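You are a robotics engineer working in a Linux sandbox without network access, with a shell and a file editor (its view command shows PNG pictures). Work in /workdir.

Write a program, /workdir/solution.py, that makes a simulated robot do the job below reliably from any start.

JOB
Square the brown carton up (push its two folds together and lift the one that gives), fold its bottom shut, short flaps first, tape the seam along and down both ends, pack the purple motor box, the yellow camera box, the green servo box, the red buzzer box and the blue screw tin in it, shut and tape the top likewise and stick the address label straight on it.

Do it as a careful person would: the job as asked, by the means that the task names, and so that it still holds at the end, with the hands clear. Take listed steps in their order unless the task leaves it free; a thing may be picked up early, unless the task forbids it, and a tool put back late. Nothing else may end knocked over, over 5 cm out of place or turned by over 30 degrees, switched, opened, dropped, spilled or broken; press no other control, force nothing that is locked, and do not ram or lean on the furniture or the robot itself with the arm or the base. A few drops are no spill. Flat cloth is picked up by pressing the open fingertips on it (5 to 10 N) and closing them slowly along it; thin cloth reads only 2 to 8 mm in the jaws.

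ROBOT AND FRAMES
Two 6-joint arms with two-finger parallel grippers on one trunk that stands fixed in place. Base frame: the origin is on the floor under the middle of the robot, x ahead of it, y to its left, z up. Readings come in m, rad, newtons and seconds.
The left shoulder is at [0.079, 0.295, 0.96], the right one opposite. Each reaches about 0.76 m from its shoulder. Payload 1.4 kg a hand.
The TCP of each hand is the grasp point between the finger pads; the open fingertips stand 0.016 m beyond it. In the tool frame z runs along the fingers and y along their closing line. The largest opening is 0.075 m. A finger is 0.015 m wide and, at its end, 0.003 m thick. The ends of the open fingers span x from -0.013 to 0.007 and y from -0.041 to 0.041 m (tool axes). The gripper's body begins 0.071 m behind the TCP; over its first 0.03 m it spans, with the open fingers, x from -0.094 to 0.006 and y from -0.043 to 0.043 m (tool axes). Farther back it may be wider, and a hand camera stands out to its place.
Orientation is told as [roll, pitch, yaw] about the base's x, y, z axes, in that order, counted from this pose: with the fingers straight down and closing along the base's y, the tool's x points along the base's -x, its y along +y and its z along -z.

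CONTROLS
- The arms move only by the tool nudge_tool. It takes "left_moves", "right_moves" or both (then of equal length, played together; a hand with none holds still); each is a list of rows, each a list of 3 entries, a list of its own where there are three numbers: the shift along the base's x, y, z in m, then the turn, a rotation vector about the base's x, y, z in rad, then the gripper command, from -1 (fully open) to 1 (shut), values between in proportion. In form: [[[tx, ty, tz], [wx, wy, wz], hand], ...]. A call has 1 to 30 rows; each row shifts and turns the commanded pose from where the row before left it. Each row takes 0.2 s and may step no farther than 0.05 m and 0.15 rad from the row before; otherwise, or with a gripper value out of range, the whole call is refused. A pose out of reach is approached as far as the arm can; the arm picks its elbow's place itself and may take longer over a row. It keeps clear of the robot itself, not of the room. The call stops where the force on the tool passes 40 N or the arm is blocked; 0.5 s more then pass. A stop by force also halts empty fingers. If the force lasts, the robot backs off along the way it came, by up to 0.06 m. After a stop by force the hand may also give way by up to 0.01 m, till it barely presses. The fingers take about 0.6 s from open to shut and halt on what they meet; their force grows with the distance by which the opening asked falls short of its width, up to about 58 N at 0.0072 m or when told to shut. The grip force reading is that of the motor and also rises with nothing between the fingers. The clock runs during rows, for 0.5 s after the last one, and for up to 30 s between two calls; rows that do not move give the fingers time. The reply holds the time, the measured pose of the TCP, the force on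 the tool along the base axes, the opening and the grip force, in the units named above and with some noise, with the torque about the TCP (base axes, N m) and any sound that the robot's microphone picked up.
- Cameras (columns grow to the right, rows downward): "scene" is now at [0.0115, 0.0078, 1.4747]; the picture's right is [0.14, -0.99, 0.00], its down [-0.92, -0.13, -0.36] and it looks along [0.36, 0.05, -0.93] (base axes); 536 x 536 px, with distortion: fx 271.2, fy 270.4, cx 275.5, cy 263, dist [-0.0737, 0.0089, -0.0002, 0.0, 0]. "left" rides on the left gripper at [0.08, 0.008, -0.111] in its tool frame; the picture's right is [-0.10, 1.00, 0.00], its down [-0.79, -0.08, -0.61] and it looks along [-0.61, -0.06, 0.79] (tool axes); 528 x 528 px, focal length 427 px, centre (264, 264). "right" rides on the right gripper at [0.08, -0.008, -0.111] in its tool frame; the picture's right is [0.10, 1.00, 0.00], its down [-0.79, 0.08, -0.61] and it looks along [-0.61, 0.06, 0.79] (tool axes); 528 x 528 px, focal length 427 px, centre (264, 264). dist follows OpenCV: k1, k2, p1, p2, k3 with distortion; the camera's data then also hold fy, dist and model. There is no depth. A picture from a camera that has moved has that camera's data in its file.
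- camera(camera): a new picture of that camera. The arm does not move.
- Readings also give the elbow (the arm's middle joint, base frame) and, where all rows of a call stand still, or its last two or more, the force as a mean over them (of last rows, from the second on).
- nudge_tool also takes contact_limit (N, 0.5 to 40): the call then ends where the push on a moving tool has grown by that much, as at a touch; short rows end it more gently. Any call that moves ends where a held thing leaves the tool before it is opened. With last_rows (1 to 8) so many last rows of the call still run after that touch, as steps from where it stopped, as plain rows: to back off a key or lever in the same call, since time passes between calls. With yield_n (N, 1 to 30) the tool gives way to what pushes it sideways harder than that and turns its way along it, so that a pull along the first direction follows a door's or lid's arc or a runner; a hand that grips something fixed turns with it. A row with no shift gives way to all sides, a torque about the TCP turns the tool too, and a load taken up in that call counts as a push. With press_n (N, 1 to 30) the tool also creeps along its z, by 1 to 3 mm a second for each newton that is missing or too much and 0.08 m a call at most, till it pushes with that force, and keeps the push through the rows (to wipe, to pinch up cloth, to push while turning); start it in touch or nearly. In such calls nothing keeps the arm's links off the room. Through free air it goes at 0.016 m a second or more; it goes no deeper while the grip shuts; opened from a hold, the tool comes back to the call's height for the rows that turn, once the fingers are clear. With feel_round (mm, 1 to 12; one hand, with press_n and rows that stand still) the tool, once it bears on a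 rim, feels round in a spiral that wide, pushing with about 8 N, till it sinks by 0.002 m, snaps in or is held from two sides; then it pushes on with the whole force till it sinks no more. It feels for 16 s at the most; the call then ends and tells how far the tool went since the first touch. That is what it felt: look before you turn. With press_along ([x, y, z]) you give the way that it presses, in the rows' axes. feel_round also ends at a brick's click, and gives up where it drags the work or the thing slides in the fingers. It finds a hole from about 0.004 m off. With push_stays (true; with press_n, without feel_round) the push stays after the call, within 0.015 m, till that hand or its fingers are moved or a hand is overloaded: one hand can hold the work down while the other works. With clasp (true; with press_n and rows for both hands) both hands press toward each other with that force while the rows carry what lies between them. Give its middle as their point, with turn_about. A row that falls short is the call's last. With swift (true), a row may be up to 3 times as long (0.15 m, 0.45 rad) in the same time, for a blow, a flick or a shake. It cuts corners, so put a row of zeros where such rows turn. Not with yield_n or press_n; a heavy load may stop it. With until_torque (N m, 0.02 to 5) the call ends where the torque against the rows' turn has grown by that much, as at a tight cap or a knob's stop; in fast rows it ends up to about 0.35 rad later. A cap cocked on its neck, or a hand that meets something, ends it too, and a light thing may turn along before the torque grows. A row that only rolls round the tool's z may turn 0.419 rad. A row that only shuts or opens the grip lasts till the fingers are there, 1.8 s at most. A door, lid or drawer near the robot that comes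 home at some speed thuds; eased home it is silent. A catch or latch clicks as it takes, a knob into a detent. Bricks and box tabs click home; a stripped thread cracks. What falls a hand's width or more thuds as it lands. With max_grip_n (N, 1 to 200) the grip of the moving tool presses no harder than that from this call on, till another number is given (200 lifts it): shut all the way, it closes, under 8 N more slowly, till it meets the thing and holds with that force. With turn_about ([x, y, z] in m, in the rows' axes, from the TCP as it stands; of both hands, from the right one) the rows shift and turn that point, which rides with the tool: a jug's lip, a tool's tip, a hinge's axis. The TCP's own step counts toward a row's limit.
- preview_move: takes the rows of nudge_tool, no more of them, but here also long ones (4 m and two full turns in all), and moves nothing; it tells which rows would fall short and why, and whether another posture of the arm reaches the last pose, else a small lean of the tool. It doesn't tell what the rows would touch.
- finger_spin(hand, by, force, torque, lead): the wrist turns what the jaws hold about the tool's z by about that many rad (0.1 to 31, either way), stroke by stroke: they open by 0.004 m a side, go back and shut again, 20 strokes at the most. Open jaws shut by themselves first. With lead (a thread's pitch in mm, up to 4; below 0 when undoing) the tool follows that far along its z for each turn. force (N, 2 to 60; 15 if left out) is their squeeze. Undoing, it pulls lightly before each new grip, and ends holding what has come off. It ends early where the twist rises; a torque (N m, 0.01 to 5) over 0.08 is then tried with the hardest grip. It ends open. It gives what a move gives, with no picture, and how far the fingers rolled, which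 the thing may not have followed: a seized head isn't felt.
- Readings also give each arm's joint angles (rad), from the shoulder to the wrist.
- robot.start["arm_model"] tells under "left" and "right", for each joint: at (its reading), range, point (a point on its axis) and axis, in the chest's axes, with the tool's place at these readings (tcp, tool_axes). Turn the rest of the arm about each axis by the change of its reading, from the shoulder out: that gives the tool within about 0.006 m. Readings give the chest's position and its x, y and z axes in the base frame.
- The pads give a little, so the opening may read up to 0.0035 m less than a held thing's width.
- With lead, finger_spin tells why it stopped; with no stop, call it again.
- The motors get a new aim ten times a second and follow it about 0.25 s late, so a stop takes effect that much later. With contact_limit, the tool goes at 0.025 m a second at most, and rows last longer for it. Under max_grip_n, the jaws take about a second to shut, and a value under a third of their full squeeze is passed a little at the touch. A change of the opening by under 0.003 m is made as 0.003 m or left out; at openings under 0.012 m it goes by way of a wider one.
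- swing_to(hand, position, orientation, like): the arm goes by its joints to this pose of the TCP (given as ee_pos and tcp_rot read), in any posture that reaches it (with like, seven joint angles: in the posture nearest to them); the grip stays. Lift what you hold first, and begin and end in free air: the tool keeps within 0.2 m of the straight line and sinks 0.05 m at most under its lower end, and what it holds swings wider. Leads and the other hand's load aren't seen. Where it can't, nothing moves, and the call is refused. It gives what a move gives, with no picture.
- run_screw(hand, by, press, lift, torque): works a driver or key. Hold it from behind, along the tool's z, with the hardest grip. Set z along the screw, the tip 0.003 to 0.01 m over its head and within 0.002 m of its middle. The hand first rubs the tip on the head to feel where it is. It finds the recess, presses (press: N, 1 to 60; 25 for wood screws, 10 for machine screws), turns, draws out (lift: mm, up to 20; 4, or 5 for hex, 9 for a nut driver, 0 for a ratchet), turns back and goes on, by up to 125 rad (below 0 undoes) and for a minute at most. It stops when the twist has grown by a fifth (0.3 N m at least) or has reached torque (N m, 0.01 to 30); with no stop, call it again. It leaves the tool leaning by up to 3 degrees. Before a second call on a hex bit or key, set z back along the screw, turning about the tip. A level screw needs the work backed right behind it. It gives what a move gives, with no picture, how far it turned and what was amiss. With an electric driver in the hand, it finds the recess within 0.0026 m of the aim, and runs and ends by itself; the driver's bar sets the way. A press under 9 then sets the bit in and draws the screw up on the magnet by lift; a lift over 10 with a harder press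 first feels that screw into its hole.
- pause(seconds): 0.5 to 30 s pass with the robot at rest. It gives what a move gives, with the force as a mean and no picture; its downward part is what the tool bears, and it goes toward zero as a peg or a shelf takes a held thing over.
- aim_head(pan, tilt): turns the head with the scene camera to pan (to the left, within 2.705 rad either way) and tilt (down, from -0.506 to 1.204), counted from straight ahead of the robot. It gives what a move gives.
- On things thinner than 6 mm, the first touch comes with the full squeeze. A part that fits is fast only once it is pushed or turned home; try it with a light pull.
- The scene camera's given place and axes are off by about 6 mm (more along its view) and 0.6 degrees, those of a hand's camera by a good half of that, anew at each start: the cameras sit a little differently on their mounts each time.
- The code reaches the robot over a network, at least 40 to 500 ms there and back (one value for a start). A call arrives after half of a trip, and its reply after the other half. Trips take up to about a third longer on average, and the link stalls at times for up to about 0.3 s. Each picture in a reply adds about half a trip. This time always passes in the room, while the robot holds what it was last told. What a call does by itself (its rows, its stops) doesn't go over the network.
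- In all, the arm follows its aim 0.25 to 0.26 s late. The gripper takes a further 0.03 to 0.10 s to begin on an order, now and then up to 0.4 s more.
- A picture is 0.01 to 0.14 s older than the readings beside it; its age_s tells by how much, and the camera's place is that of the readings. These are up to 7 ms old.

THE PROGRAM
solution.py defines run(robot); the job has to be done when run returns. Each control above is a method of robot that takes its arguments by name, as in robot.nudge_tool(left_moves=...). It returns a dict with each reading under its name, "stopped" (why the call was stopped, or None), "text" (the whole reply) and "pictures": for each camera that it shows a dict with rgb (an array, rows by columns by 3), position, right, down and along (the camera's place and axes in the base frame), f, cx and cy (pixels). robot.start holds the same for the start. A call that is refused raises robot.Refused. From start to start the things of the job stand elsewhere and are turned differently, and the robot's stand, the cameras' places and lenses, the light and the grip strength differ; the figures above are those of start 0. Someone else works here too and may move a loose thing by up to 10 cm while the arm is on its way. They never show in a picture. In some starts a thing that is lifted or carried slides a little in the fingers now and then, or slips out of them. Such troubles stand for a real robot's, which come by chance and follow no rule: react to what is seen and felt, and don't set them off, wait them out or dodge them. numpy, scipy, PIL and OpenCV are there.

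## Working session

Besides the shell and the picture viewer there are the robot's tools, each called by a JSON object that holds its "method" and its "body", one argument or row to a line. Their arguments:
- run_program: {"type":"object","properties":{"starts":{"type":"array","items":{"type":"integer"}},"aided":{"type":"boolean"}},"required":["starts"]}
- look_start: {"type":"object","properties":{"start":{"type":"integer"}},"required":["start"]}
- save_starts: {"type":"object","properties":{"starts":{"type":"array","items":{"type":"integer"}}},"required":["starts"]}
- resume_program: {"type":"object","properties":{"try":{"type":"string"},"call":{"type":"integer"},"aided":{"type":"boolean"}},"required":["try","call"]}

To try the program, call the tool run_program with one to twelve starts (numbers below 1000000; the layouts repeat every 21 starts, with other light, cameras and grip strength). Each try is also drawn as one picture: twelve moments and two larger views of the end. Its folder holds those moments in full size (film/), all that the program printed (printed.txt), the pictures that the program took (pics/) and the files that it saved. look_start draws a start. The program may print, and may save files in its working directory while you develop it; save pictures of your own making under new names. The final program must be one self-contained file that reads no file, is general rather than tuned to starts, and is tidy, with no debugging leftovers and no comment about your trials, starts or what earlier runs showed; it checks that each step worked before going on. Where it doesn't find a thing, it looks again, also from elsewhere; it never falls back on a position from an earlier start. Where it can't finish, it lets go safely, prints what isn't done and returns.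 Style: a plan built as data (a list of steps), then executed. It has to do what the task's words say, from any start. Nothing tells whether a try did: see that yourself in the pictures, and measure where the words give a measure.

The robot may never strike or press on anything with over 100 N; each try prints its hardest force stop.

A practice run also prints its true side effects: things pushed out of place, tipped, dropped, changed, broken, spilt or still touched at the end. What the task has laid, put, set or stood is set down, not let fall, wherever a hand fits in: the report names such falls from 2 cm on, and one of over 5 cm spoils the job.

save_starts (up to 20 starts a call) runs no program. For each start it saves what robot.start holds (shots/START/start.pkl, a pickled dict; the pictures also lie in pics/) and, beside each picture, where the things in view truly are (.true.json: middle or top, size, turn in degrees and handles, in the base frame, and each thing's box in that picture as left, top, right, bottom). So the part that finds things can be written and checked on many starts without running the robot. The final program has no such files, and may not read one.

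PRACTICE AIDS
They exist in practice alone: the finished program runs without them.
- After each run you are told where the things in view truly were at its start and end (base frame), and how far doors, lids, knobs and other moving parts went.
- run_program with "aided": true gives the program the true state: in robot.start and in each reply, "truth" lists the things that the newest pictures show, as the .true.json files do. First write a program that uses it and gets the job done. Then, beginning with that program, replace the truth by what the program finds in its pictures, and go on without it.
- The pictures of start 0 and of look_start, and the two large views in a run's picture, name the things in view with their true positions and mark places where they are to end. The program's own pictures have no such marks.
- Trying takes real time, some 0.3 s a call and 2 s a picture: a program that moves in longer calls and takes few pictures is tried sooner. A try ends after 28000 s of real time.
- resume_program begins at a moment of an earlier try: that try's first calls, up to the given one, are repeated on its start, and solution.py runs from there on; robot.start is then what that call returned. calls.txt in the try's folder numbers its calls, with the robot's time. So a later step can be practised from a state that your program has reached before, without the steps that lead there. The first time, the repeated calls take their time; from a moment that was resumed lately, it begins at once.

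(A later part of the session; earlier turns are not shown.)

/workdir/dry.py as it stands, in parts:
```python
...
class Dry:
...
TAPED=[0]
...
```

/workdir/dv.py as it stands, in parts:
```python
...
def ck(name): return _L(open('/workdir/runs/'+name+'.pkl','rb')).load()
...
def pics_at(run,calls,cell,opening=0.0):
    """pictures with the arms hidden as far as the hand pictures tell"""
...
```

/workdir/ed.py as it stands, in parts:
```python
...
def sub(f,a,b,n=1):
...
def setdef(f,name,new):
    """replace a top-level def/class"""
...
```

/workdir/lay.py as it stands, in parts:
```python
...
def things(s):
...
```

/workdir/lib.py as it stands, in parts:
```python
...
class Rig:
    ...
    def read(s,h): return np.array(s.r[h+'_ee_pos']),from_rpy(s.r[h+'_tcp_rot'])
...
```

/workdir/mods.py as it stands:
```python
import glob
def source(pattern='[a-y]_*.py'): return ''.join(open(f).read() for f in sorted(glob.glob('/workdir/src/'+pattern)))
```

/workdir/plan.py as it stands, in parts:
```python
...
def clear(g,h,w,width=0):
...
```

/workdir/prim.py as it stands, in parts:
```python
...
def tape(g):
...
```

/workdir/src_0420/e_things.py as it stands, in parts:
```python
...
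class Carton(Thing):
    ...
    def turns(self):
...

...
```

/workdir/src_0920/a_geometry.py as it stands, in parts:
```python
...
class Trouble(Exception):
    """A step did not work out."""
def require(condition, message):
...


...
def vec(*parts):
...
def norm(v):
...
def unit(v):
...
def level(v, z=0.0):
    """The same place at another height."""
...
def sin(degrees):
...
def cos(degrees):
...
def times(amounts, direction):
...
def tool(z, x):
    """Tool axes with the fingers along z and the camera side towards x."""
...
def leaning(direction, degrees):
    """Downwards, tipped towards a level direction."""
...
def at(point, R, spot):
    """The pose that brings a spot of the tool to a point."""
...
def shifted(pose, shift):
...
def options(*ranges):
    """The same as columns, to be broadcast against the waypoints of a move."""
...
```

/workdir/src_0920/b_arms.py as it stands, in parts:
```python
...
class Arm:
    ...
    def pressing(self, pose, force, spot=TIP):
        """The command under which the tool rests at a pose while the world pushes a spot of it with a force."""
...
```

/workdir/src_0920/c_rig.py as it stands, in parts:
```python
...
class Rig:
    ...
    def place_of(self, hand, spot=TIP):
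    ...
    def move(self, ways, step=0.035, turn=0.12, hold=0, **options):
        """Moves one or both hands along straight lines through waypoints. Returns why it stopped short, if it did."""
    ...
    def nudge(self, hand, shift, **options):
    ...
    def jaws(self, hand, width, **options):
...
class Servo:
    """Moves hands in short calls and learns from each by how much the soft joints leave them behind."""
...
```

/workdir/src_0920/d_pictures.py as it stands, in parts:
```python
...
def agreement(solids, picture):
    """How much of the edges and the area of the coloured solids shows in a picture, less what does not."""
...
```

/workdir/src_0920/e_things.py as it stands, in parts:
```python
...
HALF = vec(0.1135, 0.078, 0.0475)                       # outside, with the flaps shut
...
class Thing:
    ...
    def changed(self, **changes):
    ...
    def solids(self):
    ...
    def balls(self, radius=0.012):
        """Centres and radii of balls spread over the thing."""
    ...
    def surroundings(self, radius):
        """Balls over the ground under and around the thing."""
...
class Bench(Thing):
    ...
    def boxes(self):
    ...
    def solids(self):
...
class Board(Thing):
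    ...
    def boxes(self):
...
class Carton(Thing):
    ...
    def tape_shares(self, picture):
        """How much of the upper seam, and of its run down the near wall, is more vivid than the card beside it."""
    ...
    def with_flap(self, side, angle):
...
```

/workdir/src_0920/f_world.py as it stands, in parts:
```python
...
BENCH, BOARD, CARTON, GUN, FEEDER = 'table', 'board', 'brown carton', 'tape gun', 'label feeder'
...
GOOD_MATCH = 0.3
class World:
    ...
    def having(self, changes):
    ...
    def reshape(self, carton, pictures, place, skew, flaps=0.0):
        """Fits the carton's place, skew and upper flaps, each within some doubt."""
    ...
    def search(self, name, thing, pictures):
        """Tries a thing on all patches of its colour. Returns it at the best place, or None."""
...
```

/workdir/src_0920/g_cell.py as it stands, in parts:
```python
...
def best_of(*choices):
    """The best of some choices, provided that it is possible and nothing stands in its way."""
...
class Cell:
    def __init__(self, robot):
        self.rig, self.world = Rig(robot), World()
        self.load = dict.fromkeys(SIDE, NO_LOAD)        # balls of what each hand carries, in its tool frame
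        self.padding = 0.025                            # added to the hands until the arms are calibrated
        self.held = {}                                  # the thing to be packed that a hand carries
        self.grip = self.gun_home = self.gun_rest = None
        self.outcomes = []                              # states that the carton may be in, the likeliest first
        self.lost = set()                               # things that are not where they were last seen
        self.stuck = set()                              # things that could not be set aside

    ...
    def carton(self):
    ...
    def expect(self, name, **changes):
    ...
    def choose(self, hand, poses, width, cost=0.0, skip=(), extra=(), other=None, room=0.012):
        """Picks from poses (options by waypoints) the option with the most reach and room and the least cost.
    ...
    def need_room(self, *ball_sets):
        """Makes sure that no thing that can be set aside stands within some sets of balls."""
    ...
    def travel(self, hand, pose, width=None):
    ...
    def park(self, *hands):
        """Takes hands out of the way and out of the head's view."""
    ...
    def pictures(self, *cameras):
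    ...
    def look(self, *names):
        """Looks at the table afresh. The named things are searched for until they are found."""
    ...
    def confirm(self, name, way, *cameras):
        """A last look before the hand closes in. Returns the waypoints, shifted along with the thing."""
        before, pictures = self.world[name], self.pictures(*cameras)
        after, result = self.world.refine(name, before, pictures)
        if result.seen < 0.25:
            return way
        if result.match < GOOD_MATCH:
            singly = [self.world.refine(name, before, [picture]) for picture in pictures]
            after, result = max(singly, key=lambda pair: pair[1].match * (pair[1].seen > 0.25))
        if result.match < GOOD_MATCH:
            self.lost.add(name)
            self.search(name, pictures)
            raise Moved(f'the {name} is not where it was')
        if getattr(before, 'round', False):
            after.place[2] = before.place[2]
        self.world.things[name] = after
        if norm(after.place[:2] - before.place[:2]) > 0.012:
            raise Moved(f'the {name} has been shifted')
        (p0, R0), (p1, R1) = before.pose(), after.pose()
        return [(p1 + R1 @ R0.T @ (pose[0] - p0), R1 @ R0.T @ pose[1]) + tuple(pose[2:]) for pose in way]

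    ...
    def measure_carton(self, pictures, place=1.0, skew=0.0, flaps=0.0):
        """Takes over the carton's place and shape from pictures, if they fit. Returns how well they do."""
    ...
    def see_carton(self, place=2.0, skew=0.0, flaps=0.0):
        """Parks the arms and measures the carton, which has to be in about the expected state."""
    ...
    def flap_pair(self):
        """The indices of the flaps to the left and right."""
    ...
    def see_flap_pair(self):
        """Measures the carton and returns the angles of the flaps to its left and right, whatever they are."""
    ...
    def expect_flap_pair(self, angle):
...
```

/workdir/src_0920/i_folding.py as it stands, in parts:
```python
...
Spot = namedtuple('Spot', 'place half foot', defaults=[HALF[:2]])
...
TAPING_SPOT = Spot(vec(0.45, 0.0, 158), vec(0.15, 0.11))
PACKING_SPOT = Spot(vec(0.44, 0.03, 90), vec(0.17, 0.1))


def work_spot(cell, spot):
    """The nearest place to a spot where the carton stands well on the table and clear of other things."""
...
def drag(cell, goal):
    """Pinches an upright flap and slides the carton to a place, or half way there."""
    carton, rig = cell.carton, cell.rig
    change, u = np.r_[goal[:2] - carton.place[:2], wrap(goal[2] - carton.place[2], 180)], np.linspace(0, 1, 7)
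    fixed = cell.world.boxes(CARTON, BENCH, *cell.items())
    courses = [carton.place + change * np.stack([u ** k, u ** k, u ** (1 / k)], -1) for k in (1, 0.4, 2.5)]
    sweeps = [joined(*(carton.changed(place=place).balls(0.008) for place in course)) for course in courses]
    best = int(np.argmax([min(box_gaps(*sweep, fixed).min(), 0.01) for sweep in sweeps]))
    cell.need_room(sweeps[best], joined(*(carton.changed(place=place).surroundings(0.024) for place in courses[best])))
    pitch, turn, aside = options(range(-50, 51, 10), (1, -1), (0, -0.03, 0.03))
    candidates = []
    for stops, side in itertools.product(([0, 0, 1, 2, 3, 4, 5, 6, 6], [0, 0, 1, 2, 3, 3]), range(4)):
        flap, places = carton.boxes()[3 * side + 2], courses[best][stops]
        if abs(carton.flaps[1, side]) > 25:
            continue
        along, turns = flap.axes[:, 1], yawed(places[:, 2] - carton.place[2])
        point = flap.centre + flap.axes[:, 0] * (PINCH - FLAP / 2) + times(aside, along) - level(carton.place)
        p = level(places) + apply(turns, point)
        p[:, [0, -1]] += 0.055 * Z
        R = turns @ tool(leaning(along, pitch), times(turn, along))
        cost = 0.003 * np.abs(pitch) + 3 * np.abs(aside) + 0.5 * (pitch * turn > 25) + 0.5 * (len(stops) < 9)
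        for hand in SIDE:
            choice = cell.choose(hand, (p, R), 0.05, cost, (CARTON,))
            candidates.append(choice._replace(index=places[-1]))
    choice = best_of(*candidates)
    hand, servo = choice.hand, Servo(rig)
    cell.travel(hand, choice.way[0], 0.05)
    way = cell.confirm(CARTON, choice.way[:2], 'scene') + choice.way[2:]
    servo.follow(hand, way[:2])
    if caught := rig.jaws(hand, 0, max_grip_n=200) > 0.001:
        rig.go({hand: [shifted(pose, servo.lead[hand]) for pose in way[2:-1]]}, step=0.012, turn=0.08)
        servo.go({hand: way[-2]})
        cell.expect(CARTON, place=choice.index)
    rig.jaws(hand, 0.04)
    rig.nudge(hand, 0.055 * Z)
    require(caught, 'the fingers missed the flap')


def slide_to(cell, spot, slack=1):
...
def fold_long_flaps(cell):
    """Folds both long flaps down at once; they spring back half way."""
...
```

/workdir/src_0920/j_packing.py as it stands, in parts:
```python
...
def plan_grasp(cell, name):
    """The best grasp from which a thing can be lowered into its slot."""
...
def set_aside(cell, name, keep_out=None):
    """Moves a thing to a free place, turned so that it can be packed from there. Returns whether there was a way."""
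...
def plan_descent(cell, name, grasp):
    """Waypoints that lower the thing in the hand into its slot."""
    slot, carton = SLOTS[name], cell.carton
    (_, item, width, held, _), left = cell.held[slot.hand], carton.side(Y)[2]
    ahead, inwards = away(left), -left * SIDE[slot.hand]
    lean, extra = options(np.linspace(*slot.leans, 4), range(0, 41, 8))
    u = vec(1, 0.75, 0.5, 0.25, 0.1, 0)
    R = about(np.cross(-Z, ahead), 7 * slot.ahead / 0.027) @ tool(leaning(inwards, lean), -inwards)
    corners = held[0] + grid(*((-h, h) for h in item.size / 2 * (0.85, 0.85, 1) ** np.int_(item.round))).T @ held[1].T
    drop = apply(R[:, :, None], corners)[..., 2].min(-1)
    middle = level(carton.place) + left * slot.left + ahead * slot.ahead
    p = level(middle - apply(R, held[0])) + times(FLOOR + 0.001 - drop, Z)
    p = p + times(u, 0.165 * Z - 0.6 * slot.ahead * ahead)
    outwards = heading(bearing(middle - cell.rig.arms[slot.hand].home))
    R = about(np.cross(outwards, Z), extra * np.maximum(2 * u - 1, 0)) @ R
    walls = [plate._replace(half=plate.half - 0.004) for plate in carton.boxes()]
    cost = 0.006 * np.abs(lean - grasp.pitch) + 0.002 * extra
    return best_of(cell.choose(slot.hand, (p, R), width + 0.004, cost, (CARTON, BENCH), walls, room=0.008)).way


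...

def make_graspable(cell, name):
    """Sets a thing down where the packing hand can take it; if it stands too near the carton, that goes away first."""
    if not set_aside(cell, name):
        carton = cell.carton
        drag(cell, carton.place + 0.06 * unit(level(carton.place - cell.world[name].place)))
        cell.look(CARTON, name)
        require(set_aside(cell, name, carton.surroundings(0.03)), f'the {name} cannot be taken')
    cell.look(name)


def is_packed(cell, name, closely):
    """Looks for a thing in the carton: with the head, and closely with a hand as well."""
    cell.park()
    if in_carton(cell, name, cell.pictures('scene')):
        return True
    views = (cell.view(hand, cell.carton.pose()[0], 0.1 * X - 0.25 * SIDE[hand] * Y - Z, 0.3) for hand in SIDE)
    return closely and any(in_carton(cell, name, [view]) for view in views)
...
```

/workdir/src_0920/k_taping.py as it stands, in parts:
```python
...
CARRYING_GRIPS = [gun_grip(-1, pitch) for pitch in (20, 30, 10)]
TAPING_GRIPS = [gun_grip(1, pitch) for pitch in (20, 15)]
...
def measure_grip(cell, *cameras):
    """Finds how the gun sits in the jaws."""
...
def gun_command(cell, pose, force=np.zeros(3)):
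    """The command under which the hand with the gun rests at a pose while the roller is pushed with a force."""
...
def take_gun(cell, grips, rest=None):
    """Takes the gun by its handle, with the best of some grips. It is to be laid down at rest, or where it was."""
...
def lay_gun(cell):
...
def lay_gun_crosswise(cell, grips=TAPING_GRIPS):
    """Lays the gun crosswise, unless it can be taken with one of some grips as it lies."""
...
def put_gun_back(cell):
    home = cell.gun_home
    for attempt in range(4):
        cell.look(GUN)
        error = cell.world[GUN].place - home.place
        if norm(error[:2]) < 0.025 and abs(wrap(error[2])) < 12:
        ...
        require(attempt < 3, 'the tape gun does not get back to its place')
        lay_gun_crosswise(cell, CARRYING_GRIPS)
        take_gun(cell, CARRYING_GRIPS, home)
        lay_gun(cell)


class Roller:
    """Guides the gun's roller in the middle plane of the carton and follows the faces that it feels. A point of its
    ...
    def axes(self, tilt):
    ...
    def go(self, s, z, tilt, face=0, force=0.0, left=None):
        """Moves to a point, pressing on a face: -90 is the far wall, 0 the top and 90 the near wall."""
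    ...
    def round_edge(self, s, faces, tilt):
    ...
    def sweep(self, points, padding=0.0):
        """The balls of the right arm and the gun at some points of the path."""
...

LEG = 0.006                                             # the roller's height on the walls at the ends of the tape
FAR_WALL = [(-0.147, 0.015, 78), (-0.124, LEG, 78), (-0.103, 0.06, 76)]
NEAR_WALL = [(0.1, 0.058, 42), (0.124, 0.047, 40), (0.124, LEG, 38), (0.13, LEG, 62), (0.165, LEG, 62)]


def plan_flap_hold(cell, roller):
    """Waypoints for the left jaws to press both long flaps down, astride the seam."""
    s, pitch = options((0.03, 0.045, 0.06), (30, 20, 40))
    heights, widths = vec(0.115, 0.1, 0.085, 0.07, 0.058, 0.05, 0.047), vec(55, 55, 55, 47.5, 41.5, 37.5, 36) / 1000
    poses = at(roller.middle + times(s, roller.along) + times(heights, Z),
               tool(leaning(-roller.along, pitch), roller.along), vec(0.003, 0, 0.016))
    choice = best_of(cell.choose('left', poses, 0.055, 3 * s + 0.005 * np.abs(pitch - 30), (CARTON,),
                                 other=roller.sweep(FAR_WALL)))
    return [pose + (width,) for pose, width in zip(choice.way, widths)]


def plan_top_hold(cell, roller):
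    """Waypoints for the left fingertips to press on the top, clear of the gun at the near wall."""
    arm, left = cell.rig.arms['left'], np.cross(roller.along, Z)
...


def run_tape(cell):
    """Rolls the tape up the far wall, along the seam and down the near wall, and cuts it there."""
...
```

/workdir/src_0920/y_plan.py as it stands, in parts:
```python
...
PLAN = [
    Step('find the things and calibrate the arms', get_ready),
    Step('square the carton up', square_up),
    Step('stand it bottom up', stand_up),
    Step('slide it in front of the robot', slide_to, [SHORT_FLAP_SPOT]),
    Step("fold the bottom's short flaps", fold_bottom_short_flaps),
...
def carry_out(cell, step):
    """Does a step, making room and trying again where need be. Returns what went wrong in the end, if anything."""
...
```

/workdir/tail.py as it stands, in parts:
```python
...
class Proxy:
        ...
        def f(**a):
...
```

```bash
cd /workdir; sed -n '/^def fouling/,$p' src/h_opening.py
```

```text
def fouling(boxes, poses, balls, least=0.003):
    """The cost of options of hand poses: infinite where some balls of the hand would come too near to boxes."""
    p, R = poses
    gaps = box_gaps(p[..., None, :] + balls[:, :3] @ np.swapaxes(R, -1, -2), balls[:, 3], boxes)
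    return np.where(gaps.reshape(len(p), -1).min(1) > least, 0, np.inf)[:, None]


def slide_carton(cell):
    """Presses the open fingertips on the flat carton, or on the lower flap of the half open one, and slides it as
    near to its best place as there is room."""
    carton, rig, goal, flat = cell.carton, cell.rig, opening_place(cell), cell.carton.skew < FLAT
    fixed = cell.world.boxes(CARTON, BENCH, *cell.items())
    least = np.minimum(box_gaps(*carton.balls(0.005), fixed) - 0.002, 0.005)
    shifts = grid(np.arange(-0.06, 0.061, 0.02), np.arange(-0.1, 0.101, 0.02), range(-40, 41, 10)).T
    x, facing, pitch = options(np.arange(-0.13 if flat else -0.06, 0.01, 0.03), range(0, 360, 30), (0, 15, 30))
    spot, corner = (vec(0, 0, 0.007), CORNER) if flat else (vec(0, 0.111, 0.004), HEEL)
    for shift in shifts[np.argsort(detour(shifts))]:
        require(detour(shift) < detour(carton.place - goal) - 0.015, 'the carton cannot be slid to a better place')
        course = np.linspace(carton.place, carton.place + wrap(goal + shift - carton.place), 7)
        sweep = joined(*(carton.changed(place=place).balls(0.005) for place in course))
        rim = carton.changed(place=course[-1] + 0.04 * level(heading(course[-1, 2]))).balls(0.005)
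        if (box_gaps(*joined(sweep, rim), fixed) > least).all():
            places, back = course[np.r_[0, 0, :7, 6]], np.r_[0.045, 0.009, np.zeros(7), 0.045]
            A = yawed(places[:, 2])
            R = A @ tool(leaning(heading(facing), pitch), -heading(facing) * np.sign(corner[0]))
            points = level(places, TABLE) + apply(A, spot + times(x, X))
            p, R = at(points - times(back, R[..., 2]), R, corner)
            cost = 0.004 * pitch + np.abs(x + 0.07)
            cost += 0 if flat else fouling(carton.boxes()[3:], (p[:, 2], R[:, 2]), hand_balls(OPEN))
            cost += np.where(cell.world[BENCH].room(points).min(1) > 0.015, 0, np.inf)[:, None]
            choices = [cell.choose(hand, (p, R), OPEN, cost, (CARTON, BENCH)) for hand in SIDE]
            if any(choice.way for choice in choices):
                break
    cell.need_room(sweep, carton.changed(place=course[-1]).surroundings(0.015))
    choice, servo = best_of(*choices), Servo(rig, 0.03)
    cell.travel(choice.hand, choice.way[0], OPEN)
    _, close, *along, away_pose = cell.confirm(CARTON, choice.way, 'scene')
    servo.follow(choice.hand, [close, along[0]])
    for pose in along + along[-1:]:
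        servo.press({choice.hand: [pose]}, {choice.hand: 8 * Z}, corner, turn=0.06)
    cell.expect(CARTON, place=course[-1])
    rig.go({choice.hand: away_pose}, step=0.01)


def pushed(place, skew, spots, normals, travels):
    """Where a lying carton gets when spots on its rim (in its own frame) are pushed inwards."""
    centre = -X * WIDTH / 2 * cos(skew)
    turn = np.degrees(np.cross(spots - centre, normals)[..., 2] * travels / 0.1 ** 2)
    shift = times(travels * np.sinc(turn / 360), apply(yawed(turn / 2), normals)) + centre - yawed(turn) @ centre
    return place + apply(yawed(place[..., 2]), shift) + times(turn, Z)


def push_carton(cell):
    """Pushes the half open carton by its rim, at table height, to where it is nearer to its best place. Returns
    whether there was a way to."""
    carton, world, goal = cell.carton, cell.world, opening_place(cell)
    marks = np.arange(-0.1, 0.101, 0.02)
    rim = [(vec(LENGTH / 2 + 0.002, y, 0), -X) for y in marks]
    rim += [(vec(x, side * (LONG_HINGE + FLAP - 0.001), 0), -side * Y) for x in marks for side in (1, -1)]
    spots, normals = (np.array(part)[:, None] for part in zip(*rim))
    travels = np.arange(0, 0.125, 0.012) * np.minimum(1, 0.07 / np.abs(np.cross(spots, normals)[..., 2] + 1e-9))
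    places = pushed(carton.place, carton.skew, spots, normals, travels)
    then = pushed(places[:, :, None, None], carton.skew, spots, normals, travels)
    cost = 0.6 * detour(places - goal) + 0.4 * detour(then - goal).min((2, 3))
    body = carton.changed(place=np.zeros(3)).balls(0.005)[0][::3]
    bodies = level(places)[:, :, None] + body @ np.swapaxes(yawed(places[..., 2]), -1, -2)
    tips = level(places, TABLE + 0.001) + apply(yawed(places[..., 2]), spots - 0.003 * normals)
    cost += 9 * np.maximum.accumulate((world[BENCH].room(tips) < 0.002) | (world[BENCH].room(bodies.mean(2)) < 0.07), 1)
    for name in set(world.things) - {BENCH, CARTON}:
        gap = box_gaps(bodies, 0.005, world[name].boxes()).min(-1)
        bumps = np.maximum.accumulate(gap < np.minimum(gap[:, :1] - 0.001, 0.004), 1)
        cost += bumps * (0.03 + 0.01 * (name in cell.stuck) if name in SIZES else 9)
    lean, pitch, turn = options((0, 8, 16, 24), range(-45, 46, 15), (1, -1))
    for index in np.argsort(cost[:, 1:], axis=None)[:80]:
        i, count = index // (len(travels[0]) - 1), index % (len(travels[0]) - 1) + 2
        if cost[i, count - 1] > cost[i, 0] - 0.003:
            return False
        stops, along = np.r_[0, 0, :count, count - 1, count - 1], np.cross(Z, normals[i, 0])
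        R = yawed(places[i, stops, 2])
        back, up = np.r_[0.011, 0.009, [0] * count, 0.012, 0.014], np.r_[0.035, [0] * (count + 2), 0.035]
        p, R = at(tips[i, stops] - times(back, R @ normals[i, 0]) + times(up + 0.008 * np.abs(sin(pitch)), Z),
                  R @ tool(leaning(normals[i, 0], lean) + times(tan(pitch), along), times(turn, along)), TIP)
        penalty = 0.004 * (np.abs(pitch) + np.abs(lean - 8))
        penalty += fouling(carton.boxes()[3:], (p[:, 1], R[:, 1]), hand_balls(0))
        choices = [cell.choose(hand, (p, R), 0, penalty, (CARTON, BENCH), [world[BENCH].part(-0.008 * Z, Bench.half)])
                   for hand in SIDE]
        if any(choice.way for choice in choices):
            break
    else:
        return False
    cell.need_room(joined(*(carton.changed(place=place).balls(0.008) for place in places[i, :count])),
                   carton.changed(place=places[i, count - 1]).surroundings(0.025))
    choice, servo = best_of(*choices), Servo(cell.rig)
    cell.travel(choice.hand, choice.way[0], 0)
    servo.follow(choice.hand, cell.confirm(CARTON, choice.way, 'scene'), 0.012)
    cell.expect(CARTON, place=places[i, count - 1])
    return True


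def square_up(cell):
    lifts = 0
    for attempt in range(12):
        cell.look(CARTON)
        cell.see_carton(skew=8)
        if cell.carton.skew > 86 - attempt / 2:
            return
        flat = cell.carton.skew < FLAT
        astray = flat and lifts > 1 and detour(cell.carton.place - opening_place(cell)) > 0.08
        if not astray and (plan := plan_opening(cell)):
            lift_fold(cell, *plan)
            lifts += 1
        elif flat or not push_carton(cell):
            slide_carton(cell)
            lifts = 0
    raise Trouble('the carton does not stay square')


def tip_over(cell):
    """Pinches the upper bottom flap, draws the carton near on its far edge and tips it over that edge."""
    carton, rig = cell.carton, cell.rig
    middle, along, near = lying_frame(carton)
    standing = carton.changed(lying=False)
    goal = work_spot(cell, SHORT_FLAP_SPOT)
    tilt = vec(0, 0, 0, 20, 22, 28, 36, 46, 57, 68, 75, 82, 90, 90)
    drawn = vec(0, 0, 0, 0, 0.5, 0.85, 1, 1, 1, 1, 1, 1, 1, 1)
    first, turn, aside, yaw, nearer = options((65, 58), (1, -1), (-0.04, 0, 0.04), (75, 90, 105), (0, 0.03))
    pitch = np.minimum(first, vec(65, 65, 65, 60, 58, 52, 46, 38, 30, 28, 28, 28, 28, 28))
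    yaws = carton.place[2] + wrap(yaw - carton.place[2]) * drawn
    edge = middle - near * (LONG_HINGE + FLAP)
    pivot = level(goal, TABLE) - heading(yaw - 90) * HALF[1] - times(nearer, X)
    A, B = yawed(yaws - 90), about(Y, tilt)
    hinge = edge + (pivot - edge) * drawn[:, None] + apply(A @ B, vec(-0.164, 0, 0.155) + times(aside, Y))
    R = A @ tool(leaning(X, pitch), times(turn, Y))
    p = hinge - PINCH * np.where(tilt[:, None] > 70, apply(A @ B, X), R[..., 2])
    p[:, :2] -= times(0.72 * PINCH * cos(pitch[:, :2]), Z)
    p[:, 0] -= 0.05 * R[:, 0, :, 2]
    p[:, -1] += 0.06 * Z
    cost = (0.004 * (np.abs(yaw - 90) + np.abs(yaw - carton.place[2])) + 2 * np.abs(aside) + 0.01 * (65 - first) + nearer
            + 9 * (cell.world[BENCH].room(pivot) < 0.025 + 0.11 * np.abs(sin(yaw - 90))))
    choice = best_of(*(cell.choose(hand, (p, R), 0.05, cost, (CARTON,)) for hand in SIDE))
    hand, yaw = choice.hand, yaw[choice.index, 0]
    standing.place = level(pivot[choice.index, 0] + heading(yaw - 90) * HALF[1], yaw)
    edges = np.linspace(edge, pivot[choice.index, 0], 8)[:, None] + np.linspace(-0.11, 0.11, 9)[:, None] * along
    cell.need_room(joined(standing.balls(0.01), (edges + 0.01 * Z, 0.012)), standing.surroundings(0.03))
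    cell.travel(hand, choice.way[0], 0.05)
    way = cell.confirm(CARTON, choice.way[:4], 'scene') + choice.way[4:]
    servo = Servo(rig)
    servo.follow(hand, way[:2])
    way = [shifted(pose, servo.lead[hand]) for pose in way]
    rig.go({hand: [way[1] + (0.03,), shifted(way[1], (way[2][0] - way[1][0]) / 2) + (0.015,), way[2] + (0,)]},
           hold=4, max_grip_n=200)
    if rig.opening(hand) < 0.001:
        rig.move({hand: [way[2] + (0.05,)] * 3 + [way[1], way[0]]}, 0.015)
        raise Trouble('the fingers missed the flap')
    cell.outcomes = [standing, carton]
    rig.go({hand: way[3:10]}, step=0.015, turn=0.06)
    rig.jaws(hand, 0.03)
    rig.go({hand: way[10:]}, step=0.01)


def stand_up(cell):
    for attempt in range(4):
        cell.look(CARTON)
        if not cell.carton.lying:
            return cell.see_carton(3, 5, 6)
        require(attempt < 3, 'the carton does not stay on end')
        square_up(cell)
        tip_over(cell)
```

```bash
cd /workdir; sed -n '/^def agreement/,/^def [a-z]/p' src/d_pictures.py; grep -n "^TIP\|^CORNER\|^HALF\|^OPEN\|^FLAP\|^PINCH\|^CARD" src/*.py; for r in runs/099* runs/100* runs/102*; do grep -H "push_carton.*follow" $r/log.txt | awk '{print $1,$5,$6,$7,$8,$9,$10}' | sed -n '2,3p'; done | cut -c6-110
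```

```text
def agreement(solids, picture):
    """How much of the edges and the area of the coloured solids shows in a picture, less what does not."""
    area, colour = np.zeros_like(picture.clear), solids[0].colour
    for solid in solids:
        pixels = picture.project(solid.corners.reshape(-1, 3)).round().astype(np.int32)
        cv2.fillConvexPoly(area, cv2.convexHull(pixels), int(solid.colour == colour))
    edges = Outline(solids, picture).evidence(picture, 1)[1].max(1)
    return (edges - 0.3).sum() + (area * picture.clear * (picture.likeness(colour) - 0.5)).sum() / 20


def linearise(stage, values, spread):
src/b_arms.py:16:OPEN = 0.075
src/b_arms.py:17:TIP = vec(-0.003, 0, 0.016)                             # the middle of the fingers' end
src/b_arms.py:18:CORNER = vec(0.006, 0, 0.016)                           # its corner on the camera's side
src/e_things.py:21:HALF = vec(0.1135, 0.078, 0.0475)                       # outside, with the flaps shut
src/h_opening.py:9:PINCH = 0.057                                           # how far from its hinge a flap is pinched
src/i_folding.py:9:OPENING_SPOT = Spot(vec(0.47, 0.05, 90), vec(0.21, 0.125), vec(0.11, 0.14))
099_start24/log.txt:128 lF[-1 0 2] o0.0 563.5,220.1,3.5 
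099_start24/log.txt:129 lF[-3 0 2] o0.0 563.3,211.7,2.2 
099_start26/log.txt:126 lF[-1 1 3] o0.0 493.0,277.0,4.4 
099_start26/log.txt:127 lF[-5 0 2] o0.0 500.9,269.1,2.3 
099_start27/log.txt:127 lF[0 1 2] o0.0 551.3,244.7,4.1 
099_start27/log.txt:128 lF[1 0 2] o0.0 550.4,235.5,2.7 
100_start31/log.txt:139 lF[0 0 2] o0.0 481.8,183.7,5.8 
100_start31/log.txt:140 lF[-3 3 2] o0.0 490.6,172.9,10.1 
100_start36/log.txt:174 lF[-3 -1 2] o1.0 429.9,275.8,3.5 
100_start36/log.txt:175 lF[-1 1 -2] o1.0 437.0,267.6,7.9 
100_start38/log.txt:133 lF[0 0 1] o0.0 489.6,211.6,3.8 
100_start38/log.txt:134 lF[-5 1 2] o0.0 493.9,201.6,2.8 
100_start49/log.txt:1486 lF[0 0 2] o0.0 521.8,258.5,1.3 
100_start49/log.txt:1487 lF[-9 0 1] o0.0 524.6,252.8,-0.4 
102_start39/log.txt:118 lF[-4 2 9] o0.0 447.8,216.9,4.9 
102_start39/log.txt:119 lF[ 2 -1 -2] o0.0 452.2,214.3,5.7
102_start41/log.txt:137 lF[-1 1 3] o0.0 496.0,221.2,4.8 
102_start41/log.txt:138 lF[-3 1 2] o0.0 502.8,210.3,9.7 
102_start52/log.txt:113 lF[-1 1 3] o0.0 474.5,183.0,5.6 
102_start52/log.txt:114 lF[-2 2 2] o0.0 481.2,172.3,9.4 
102_start96/log.txt:130 lF[0 0 2] o0.0 578.9,186.6,5.0 
102_start96/log.txt:131 lF[-6 1 2] o0.0 577.7,177.9,1.8 
```

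```bash
cd /workdir; sed -n '/^class Carton/,/^class Gun/p' src/e_things.py; cat x0.py
```

```text
class Carton(Thing):
    """The carton. While it lies on a long wall, its place is that wall's middle. skew is the angle at the fold that
    gives (90 when square). flaps holds the angles (0 straight on, 90 shut) of the flaps at -z and at +z, each in the
    order of the walls at -y, +x, +y and -x. When it stands, +z is the upper end."""

    colour, doubt = 'card', vec(0.008, 0.008, 3)

    def __init__(self):
        super().__init__()
        self.lying, self.skew, self.flaps = True, 2.0, np.zeros((2, 4))

    @property
    def height(self):
        return 0.004 if self.lying else 0.048 if self.flaps[0, 0] > 80 else LONG_HINGE + FLAP

    @property
    def mark(self):
        return vec(-cos(self.skew), 0, sin(self.skew)) * WIDTH / 2 * self.lying

    @property
    def area(self):
        return 0.09 if self.lying else 0.06

    def yaws(self, long_side):
        return long_side + vec(0, 180) if self.skew < 10 else self.place[2] + np.arange(-80, 81, 20)

    def pose(self):
        p, R = super().pose()
        return (p + R @ self.mark, R @ about(X, 90)) if self.lying else (p, R)

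    def credit(self, picture):
        """The flat carton shows which way round it lies by the dark slots between its upper flaps."""
        if self.skew > 10:
            return 1.0
        p, R = Thing.pose(self)
        x, y = np.meshgrid(np.linspace(-0.009, 0.009, 13), np.outer((-1, 1), np.linspace(0.055, 0.11, 8)))
        shade = sample(picture.image, picture.project(p + np.stack([x + LENGTH / 2 - WIDTH, y, 0 * x + 0.006], -1) @ R.T))
        return 0.7 + np.median(1 - shade[..., 0].min(1) / shade[..., 0].max(1))

    def side(self, direction):
        """Index, upper hinge and outward normal of the wall that faces most nearly in a direction."""
        walls = self.boxes()[::3]
        i = int(np.argmax([wall.axes[:, 2] @ direction for wall in walls]))
        return i, walls[i].centre + Z * walls[i].half[0], walls[i].axes[:, 2]

    def tape_shares(self, picture):
        """How much of the upper seam, and of its run down the near wall, is more vivid than the card beside it."""
        middle, along = self.pose()[0], self.side(-X)[2]
        seam = middle + HALF[2] * Z + times(np.linspace(-0.1, 0.1, 11), along)
        leg = middle + HALF[0] * along + times(np.linspace(0.016, 0.04, 4), Z)
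        lanes = times(vec(0, 0.05, -0.05), np.cross(Z, along))
        vivid = [sample(picture.hsv, picture.project(points[:, None] + lanes))[..., 1] for points in (seam, leg)]
        return [np.mean(lane[:, 0] - lane[:, 1:].max(1) > 0.1) for lane in vivid]

    def with_flap(self, side, angle):
        other = self.changed()
        other.flaps[1, side] = angle
        return other

    def boxes(self):
        """Each wall, followed by its two flaps."""
        (p, R), across = self.pose(), heading(180 - self.skew) * WIDTH
        folds = [(X * LENGTH * a + across * b) / 2 for a, b in ((-1, -1), (1, -1), (1, 1), (-1, 1), (-1, -1))]
        plates = []
        for i, (a, b) in enumerate(zip(folds, folds[1:])):
            along, hinge = unit(b - a), SHORT_HINGE if i % 2 else LONG_HINGE
            out, half = vec(along[1], -along[0], 0), norm(b - a) / 2
            middle = (a + b) / 2 + out * (CARD / 2 + 0.0005 * (i % 2))
            plates.append(Box(p + R @ middle, R @ np.array([Z, along, out]).T, vec(hinge, half, CARD / 2)))
            for end, angle in zip((-Z, Z), self.flaps[:, i]):
                up = end * cos(angle) - out * sin(angle)
                plates.append(Box(p + R @ (middle + end * hinge + up * FLAP / 2),
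                                  R @ np.array([up, along, end * sin(angle) + out * cos(angle)]).T,
                                  vec(FLAP / 2, half - 0.0035, CARD / 2)))
        return plates

def _wrap_see(name):
    f=getattr(Cell,name)
    def g(s,*a,**k):
        DEPTH[0]+=1
        try: r=f(s,*a,**k)
        finally: DEPTH[0]-=1
        if not DEPTH[0]: n=s.rig.robot.n; print('   see',n,tell(s)); save(s,f'c{n}')
        return r
    setattr(Cell,name,g)
DEPTH=[0]; _wrap_see('see_carton'); _wrap_see('see_flap_pair')
```

```bash
cd /workdir; cat > t74.py <<'EOF'
from dv import *
import glob,re
for d in sorted(glob.glob('runs/099*')+glob.glob('runs/10[02]*')):
    run=d[5:]; L=[l.split() for l in open(d+'/log.txt') if l[0]!=' ']
    for i,l in enumerate(L[:-2]):
        if l[2]=='scene' and L[i+1][2]=='left' and L[i+2][2]=='right' and 'run_tape' in l[3]:
            n=int(l[0]); k=max(int(f.split('/c')[-1][:-4]) for f in glob.glob(d+'/c*.pkl') if int(f.split('/c')[-1][:-4])<n)
            try:
                c,_,_=ck(f'{run}/c{k}'); P=pics_at(run,[n,n+1,n+2],c,0.037)
            except Exception as e: print(run,n,'skip',repr(e)[:50]); continue
            f0=c.carton.flaps[1,c.flap_pair()].copy(); c.expect_flap_pair(90); c.world.things.pop(GUN,None); p0=c.carton.place.copy()
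            t,r=c.world.reshape(c.carton,P,0.5,0,0)
            print(run,n,f0.round(),'match %.2f'%r.match,'shift',((t.place-p0)*(1000,1000,1)).round(),[[round(agreement(t.solids(),p)-agreement(t.with_flap(s,45).solids(),p)) for p in P[:2]] for s in c.flap_pair()])
EOF
python t74.py
```

```text
099_start24 330 [46. 46.] match 0.40 shift [-12.   7.  -1.] [[0, 39], [13, 119]]
099_start24 623 [44. 43.] match 0.27 shift [-9.  3. -1.] [[2, -1], [7, 84]]
099_start26 319 [46. 43.] match 0.50 shift [-10.   8.  -1.] [[0, 44], [7, -29]]
099_start27 312 [46. 45.] match 0.31 shift [-7.  4. -0.] [[0, 35], [11, -18]]
099_start27 611 [44. 43.] match 0.56 shift [-7.  4. -1.] [[1, 57], [3, 108]]
099_start28 635 [44. 46.] match 0.50 shift [-10.   8.  -2.] [[0, 51], [13, 16]]
099_start28 944 [42. 43.] match 0.33 shift [-8.  4. -2.] [[1, 68], [3, 66]]
100_start31 325 [45. 45.] match 0.38 shift [-6.  4. -1.] [[0, 49], [8, 91]]
100_start31 636 [46. 45.] match 0.30 shift [-6.  4. -2.] [[2, -26], [4, 82]]
100_start38 316 [46. 47.] match 0.46 shift [-12.   5.  -2.] [[0, 32], [8, 47]]
100_start38 609 [43. 43.] match 0.27 shift [-7. -0. -2.] [[-1, 11], [4, 92]]
100_start49 1671 [46. 47.] match 0.45 shift [-8.  4. -1.] [[0, 29], [10, -45]]
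100_start49 1964 [45. 44.] match 0.33 shift [-8.  5. -2.] [[4, 61], [7, 46]]
102_start39 298 [46. 47.] match 0.48 shift [-8.  7. -1.] [[0, 36], [12, 8]]
102_start39 591 [44. 44.] match 0.39 shift [-6.  6. -1.] [[1, 53], [7, 109]]
102_start41 309 [46. 44.] match 0.50 shift [-10.   6.  -1.] [[0, 63], [6, 150]]
102_start41 623 [43. 43.] match 0.38 shift [-9.  3. -2.] [[2, 31], [2, 99]]
102_start52 297 [45. 45.] match 0.28 shift [ -8. -10.   1.] [[0, 80], [-18, 11]]
102_start52 355 [87. 79.] match 0.51 shift [-7.  4. -2.] [[10, 54], [12, 200]]
102_start52 420 [84. 81.] match 0.46 shift [-1.  0. -1.] [[6, 25], [2, 169]]
102_start52 485 [84. 80.] match 0.45 shift [-2. -1. -1.] [[6, 23], [5, 159]]
102_start96 315 [46. 46.] match 0.40 shift [-9.  6. -1.] [[0, 35], [9, 57]]
```

```bash
cd /workdir; python - <<'EOF'
from ed import *
import re
s=open('src/k_taping.py').read()
a=s.index('LEG = 0.006'); b=s.index('def plan_top_hold')
s=s[:a]+'''LEG = 0.006                                             # the roller's height on the walls at the ends of the tape
FAR_WALL = [(-0.147, 0.015, 78), (-0.124, LEG, 78), (-0.103, 0.06, 76)]
NEAR_WALL = [(0.1, 0.058, 42), (0.124, 0.047, 40), (0.124, LEG, 38), (0.13, LEG, 62), (0.165, LEG, 62)]
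ROLLING = 4.5                                           # the force on the roller under which the tape sticks


def plan_flap_hold(cell, roller):
    """Waypoints for the left jaws to press both long flaps down, astride the seam and closing as the flaps do."""
    s, pitch = options((0.03, 0.045, 0.06), (30, 20, 40))
    heights, widths = vec(115, 100, 87, 78, 69, 58, 50, 47) / 1000, vec(72, 72, 72, 60, 49, 41.5, 37.5, 36) / 1000
    poses = at(roller.middle + times(s, roller.along) + times(heights, Z),
               tool(leaning(-roller.along, pitch), roller.along), vec(0.003, 0, 0.016))
    choice = best_of(cell.choose('left', poses, widths[0], 3 * s + 0.005 * np.abs(pitch - 30), (CARTON,),
                                 other=roller.sweep(FAR_WALL)))
    return [pose + (width,) for pose, width in zip(choice.way, widths)]


'''+s[b:]
a=s.index('def run_tape')
s=s[:a]+'''def steady(cell, pose, force):
    """The command under which the left fingertips press on the carton with a force."""
    return cell.rig.arms['left'].pressing(pose, force, 0.018 * Z)


def hold_flaps(cell, roller, hold):
    """Presses the long flaps shut and measures where the carton stands then. Returns the hand's pose."""
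    rig, servo = cell.rig, Servo(cell.rig)
    for pose in hold[:-1]:
        servo.go({'left': pose})
    down = shifted(hold[-1], level(servo.lead['left']))
    rig.go({'left': steady(cell, down, 16 * Z)}, step=0.005, turn=0.03, hold=2)
    cell.expect_flap_pair(90)
    cell.measure_carton(cell.pictures('scene', 'left', 'right'), 0.5)
    roller.middle = cell.carton.pose()[0]
    require(abs((rig.place_of('left') - roller.middle) @ np.cross(roller.along, Z)) < 0.014, 'a finger missed its flap')
    return down


def tape_far_wall(cell, roller, down):
    """Rolls up the far wall until the tape is heard to come off the roll."""
    for force in ROLLING, ROLLING + 1.5:
        cell.rig.sounds.clear()
        roller.go(-0.135, LEG, 78)
        roller.go(-0.128, LEG, 78)
        roller.go(-0.124, LEG, 78, -90, 1)
        roller.go(-0.124, LEG, 78, -90, force, steady(cell, down, 16 * Z + (force - 1) * roller.along))
        for z in (0.016, 0.026, 0.036, 0.04):
            roller.go(-0.124, z, 78, -90, force)
        roller.go(-0.126, 0.04, 78, left=steady(cell, down, 10 * Z))
        if any('rip' in sound for sound in cell.rig.sounds):
            return
    raise Trouble('the tape does not stick to the far wall')


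def tape_top(cell, roller, down):
    """Rolls over the edge and along the seam. The left hand makes way once the tape holds the flaps."""
    roller.round_edge(-HALF[0], (-90, -45, 0), 77)
    roller.go(-0.103, 0.059, 76)
    for s, force in ((-0.103, 2), (-0.103, ROLLING), (-0.095, ROLLING)):
        roller.go(s, 0.057, 76, 0, force)
    cell.rig.go({'left': down}, step=0.008)
    aside = 0.025 * Z + 0.11 * np.cross(roller.along, Z) + 0.04 * roller.along
    cell.rig.go({'left': [shifted(down, 0.02 * Z), shifted(down[:2], aside) + (0,)]}, step=0.02)
    for s in (-0.07, -0.04, -0.01, 0.02, 0.05, 0.08, 0.092):
        roller.go(s, 0.057, np.interp(s, (-0.1, 0.1), (74, 43)), 0, ROLLING)


def tape_near_wall(cell, roller):
    """Rolls down the near wall, with the left hand on the top, and tilts the blade into the tape."""
    rig, servo, along = cell.rig, Servo(cell.rig), roller.along
    over, close, down = plan_top_hold(cell, roller)
    cell.travel('left', over, 0)
    servo.go({'left': close})
    down = shifted(down, level(servo.lead['left']))
    rig.go({'left': down}, step=0.01)
    rig.go({'left': steady(cell, down, 18 * Z)}, step=0.005, turn=0.03, hold=2)
    roller.go(0.103, 0.057, 41, 0, ROLLING)
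    roller.go(0.103, 0.06, 41)
    roller.round_edge(HALF[0], (0, 45, 90), 38)
    roller.go(0.127, 0.037, 38)
    roller.go(0.124, 0.037, 38, 90, 1.5)
    roller.go(0.124, 0.037, 38, 90, ROLLING, steady(cell, down, 18 * Z - 3 * along))
    for z in (0.026, 0.016, LEG):
        roller.go(0.124, z, 38, 90, ROLLING)
    for s, tilt in ((0.124, 46), (0.125, 54), (0.13, 62)):
        roller.go(s, LEG, tilt, 90, 2.9)
    rig.go({'right': shifted(rig.aim['right'], 0.04 * along), 'left': steady(cell, down, 10 * Z)}, step=0.01)
    rig.go({'left': [down, over]}, step=0.01)


def run_tape(cell):
    """Rolls the tape up the far wall, along the seam and down the near wall, and cuts it there."""
    rig, roller, ajar = cell.rig, Roller(cell), cell.carton.flaps.copy()
    hold = plan_flap_hold(cell, roller)
    cell.travel('right', gun_command(cell, roller.pose(*FAR_WALL[0])))
    roller.go(-0.142, LEG, 78)
    measure_grip(cell, 'right', 'scene')
    hold = cell.confirm(CARTON, hold, 'scene')
    cell.travel('left', hold[0])
    try:
        down = hold_flaps(cell, roller, hold)
        tape_far_wall(cell, roller, down)
    except Trouble:
        rig.move({'right': shifted(rig.aim['right'], -0.015 * roller.along)}, 0.008)
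        rig.move({'left': [pose[:2] for pose in hold[::-1]]}, 0.01)
        cell.expect(CARTON, flaps=ajar)
        raise
    tape_top(cell, roller, down)
    tape_near_wall(cell, roller)


def tape_seam(cell):
    for attempt in range(3):
        cell.look(CARTON)
        if min(cell.carton.tape_shares(cell.see_carton(0.5, 0, 6))) > 0.7:
            cell.carton.flaps[1] = 90
            return
        require(attempt < 2, 'the tape does not cover the seam and its ends')
        if cell.see_flap_pair().min() < AJAR:
            slide_to(cell, TAPING_SPOT, 3)
            fold_long_flaps(cell)
        lay_gun_crosswise(cell)
        take_gun(cell, TAPING_GRIPS)
        run_tape(cell)
        cell.park('left')
        lay_gun(cell)
'''
open('src/k_taping.py','w').write(s)
sub('k',"""        lay_gun_crosswise(cell, CARRYING_GRIPS)
""","""        cell.need_room(home.balls(0.01))
        lay_gun_crosswise(cell, CARRYING_GRIPS)
""")
sub('i',"""PACKING_SPOT = Spot(vec(0.44, 0.03, 90), vec(0.17, 0.1))
""","""PACKING_SPOT = Spot(vec(0.44, 0.03, 90), vec(0.17, 0.1))
UPRIGHT, AJAR = 25, 60                                  # the angles up to which a flap counts as that
""")
sub('i','''"""Pinches an upright flap and slides the carton to a place, or half way there."""''','''"""Pinches a flap, if it can an upright one, and slides the carton to a place, or half way there."""''')
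sub('i',"""    candidates = []
    for stops, side in itertools.product(([0, 0, 1, 2, 3, 4, 5, 6, 6], [0, 0, 1, 2, 3, 3]), range(4)):
        flap, places = carton.boxes()[3 * side + 2], courses[best][stops]
        if abs(carton.flaps[1, side]) > 25:
            continue
""","""    upright = np.abs(carton.flaps[1]).min() <= UPRIGHT
    sides, width = np.flatnonzero(np.abs(carton.flaps[1]) <= (UPRIGHT if upright else AJAR)), 0.05 if upright else 0.03
    require(len(sides), 'the carton has no flap to be drawn by')
    candidates = []
    for stops, side in itertools.product(([0, 0, 1, 2, 3, 4, 5, 6, 6], [0, 0, 1, 2, 3, 3]), sides):
        flap, places = carton.boxes()[3 * side + 2], courses[best][stops]
        up = Z if upright else flap.axes[:, 0]
""")
sub('i',"""        p[:, [0, -1]] += 0.055 * Z
        R = turns @ tool(leaning(along, pitch), times(turn, along))
""","""        p[:, [0, -1]] += 0.055 * turns[[0, -1]] @ up
        R = turns @ tool(times(sin(pitch), along) - times(cos(pitch), up), times(turn, along))
""")
sub('i',"choice = cell.choose(hand, (p, R), 0.05, cost, (CARTON,))\n            candidates","choice = cell.choose(hand, (p, R), width, cost, (CARTON,))\n            candidates")
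sub('i',"cell.travel(hand, choice.way[0], 0.05)\n    way = cell.confirm(CARTON, choice.way[:2]","cell.travel(hand, choice.way[0], width)\n    way = cell.confirm(CARTON, choice.way[:2]")
sub('i',"""    rig.jaws(hand, 0.04)
    rig.nudge(hand, 0.055 * Z)
""","""    rig.jaws(hand, 0.8 * width)
    rig.nudge(hand, way[-1][0] - way[-2][0])
""")
sub('g',"""        if result.match < GOOD_MATCH:
            self.lost.add(name)
            self.search(name, pictures)
""","""        if result.match < GOOD_MATCH:
            if norm(before.place[:2] - self.doubted) < 0.008:
                return way                              # it has been found there again from elsewhere
            self.doubted = before.place[:2].copy()
            self.lost.add(name)
            self.search(name, pictures)
""")
sub('g',"""        self.stuck = set() ""","""        self.doubted = np.zeros(2)                      # where a last look has failed to show a thing
        self.stuck = set() """)
sub('j',"""    lean, extra = options(np.linspace(*slot.leans, 4), range(0, 41, 8))
""","""    least, most = slot.leans
    lean, extra = options(np.r_[np.linspace(least, most, 4), least - 5, most + 5, most + 10], range(0, 41, 8))
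""")
sub('j',"""    cost = 0.006 * np.abs(lean - grasp.pitch) + 0.002 * extra
""","""    cost = 0.006 * np.abs(lean - grasp.pitch) + 0.002 * extra + 0.08 * np.abs(lean - np.clip(lean, least, most))
""")
setdef('j','make_graspable','''def make_graspable(cell, name):
    """Sets a thing down where the packing hand can take it. If there is no room for that, the tape gun goes back to
    its place, or the carton is drawn aside."""
    world, spot = cell.world, work_spot(cell, PACKING_SPOT)
    if not set_aside(cell, name):
        cell.world = world.having({GUN: cell.gun_home})
        behind_gun, cell.world = plan_grasp(cell, name), world
        if behind_gun:
            put_gun_back(cell)
        else:
            keep_out = cell.carton.changed(place=spot).surroundings(0.03)
            drag(cell, spot + 0.06 * unit(level(spot - world[name].place)))
            cell.look(CARTON, name)
            require(set_aside(cell, name, keep_out), f'the {name} cannot be taken')
    cell.look(name)
''')
EOF
grep -n "def leaning" -A4 src/a_geometry.py; grep -n "def changed" -A8 src/e_things.py
```

```text
126:def leaning(direction, degrees):
127-    """Downwards, tipped towards a level direction."""
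128-    return times(tan(degrees), direction) - Z
129-
130-
35:    def changed(self, **changes):
36-        other = copy.deepcopy(self)
37-        other.__dict__.update(changes)
38-        return other
39-
40-    def pose(self):
41-        return vec(*self.place[:2], TABLE + self.height), yawed(self.place[2])
42-
43-    def part(self, centre, half):
```

```bash
cd /workdir; python - <<'EOF'
s=open('t74.py').read()
s=s[:s.index("            print(run,n,f0")]+"""            h=vec(*map(float,L[i-1][-1].split(',')))/1000; al=t.side(-X)[2]
            print(run,n,round((h-t.pose()[0])@np.cross(al,Z)*1000,1),end=' | ')
"""
open('t74.py','w').write(s)
EOF
python t74.py; echo; NOISE=4 python dry.py 12 10 13 > f1.txt 2>&1 & 
cd /workdir; cat > t75.py <<'EOF'
import os
import dry as D, dv
from dv import *
dv.print=lambda *a:D.LOG.append('<'+str(a[0]).split(': ',1)[-1]+'>'); dv.let_go_safely=D._raise; D.V=True
def go(name,first,last,fix=None):
    c0,_,_=ck(name); r=D.Dry(); c=Cell(r); r.cell=c; c.world=c0.world; c.padding=0; c.gun_home=c0.gun_home; c.gun_rest=c0.gun_rest
    if fix: fix(c)
    for i in range(first,last+1):
        D.LOG=[]; why=carry_out(c,PLAN[i]); print(i,D.LOG,why,c.carton.place)
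go('102_start96/s13',14,22)
def fix(c): c.carton.place[:]=0.457,0.053,136; D.TAPED[0]=0
go('102_start52/s7',8,8,fix)
EOF
python t75.py 2>&1 | cut -c1-330; wait; cat f1.txt; cat build.py; sed -n '1,3p;329,333p' runs/102_start52/calls.txt | cut -c1-150
```

```text
099_start24 330 -0.0 | 099_start24 623 1.8 | 099_start26 319 -1.0 | 099_start27 312 0.3 | 099_start27 611 0.5 | 099_start28 635 -0.7 | 099_start28 944 0.3 | 100_start31 325 -1.0 | 100_start31 636 -0.9 | 100_start38 316 2.2 | 100_start38 609 3.7 | 100_start49 1671 0.7 | 100_start49 1964 0.2 | 102_start39 298 -0.9 | 102_start39 591 -0.6 | 102_start41 309 0.2 | 102_start41 623 1.2 | 102_start52 297 14.3 | 102_start52 355 22.6 | 102_start52 420 26.9 | 102_start52 485 26.3 | 102_start96 315 0.1 | 
14 ['STUCK green 0.00', 'take_gun:r m0.39 s0.25', 'pack:r m0.08 s0.28', 'plan_descent:r m0.42 s0.15'] None [ 0.443   0.0206 92.428 ]
15 ['pack:r m0.88 s0.55', 'plan_descent:r m0.26 s0.21'] None [ 0.443   0.0206 92.428 ]
16 ['pack:l m0.86 s0.55', 'plan_descent:l m0.20 s0.16'] None [ 0.443   0.0206 92.428 ]
17 ['plan_flap_pair:l m0.55 s0.25', 'plan_flap_pair:r m0.45 s0.25'] None [ 0.443   0.0206 92.428 ]
18 ['drag:l m0.57 s0.16'] None [  0.45  -0.   158.  ]
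19 ['plan_flap_pair:l m0.40 s0.17', 'plan_flap_pair:r m0.88 s0.25'] None [  0.45  -0.   158.  ]
20 ['take_gun:r m1.01 s0.25', 'take_gun:r m0.43 s0.25', 'plan_flap_hold:l m0.89 s0.16', 'plan_top_hold:l m0.29 s0.21'] None [  0.45  -0.   158.  ]
21 ['plan_label:l m0.35 s-0.03', 'plan_label:r m0.23 s0.07', 'press_label:r m0.55 s0.19'] None [  0.45  -0.   158.  ]
22 ['take_gun:r m0.52 s0.25'] None [  0.45  -0.   158.  ]
8 ['drag:r m0.62 s0.25', 'take_gun:r m0.33 s0.25', 'plan_flap_hold:l m0.63 s0.16', 'plan_top_hold:l m0.55 s0.14'] None [  0.45  -0.   158.  ]
12 1171s/36s [1] aside blue 0.05, aside yellow 0.16, aside green 0.08, aside purple 0.08, push 0.53,0.07,92, aside blue 0.18, push 0.53,-0.01,87
10 1072s/37s [1] aside yellow 0.06, push 0.52,-0.02,113, push 0.54,-0.06,94
13 1144s/30s [1] aside blue 0.13, aside green 0.13, aside yellow 0.09, aside purple 0.05, slide 0.45,0.08,93, push 0.47,0.02,84
"""build.py final | build.py FIRST LAST [RESUME] ; extra dev code in x.py"""
import sys,mods,os,re
s=mods.source(); a=sys.argv[1:]
if a[0]!='final':
    s+=open('/workdir/tail.py').read()+f"FIRST,LAST,RESUME={a[0]},{a[1]},{a[2] if len(a)>2 else None!r}\n"+open('/workdir/x.py').read()
    if len(a)>2:
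        d,n=a[2].split('/'); print([l[:40] for l in open(f'/workdir/runs/{d}/printed.txt') if l.startswith(f'[{n[1:]}]')])
open('/workdir/solution.py','w').write(s); compile(s,'s','exec')
1 1.2 s aim_head
2 3.8 s nudge_tool
3 3.9 s camera
329 598.0 s nudge_tool
330 603.0 s nudge_tool
331 603.2 s camera
332 612.5 s nudge_tool
333 612.6 s camera
```

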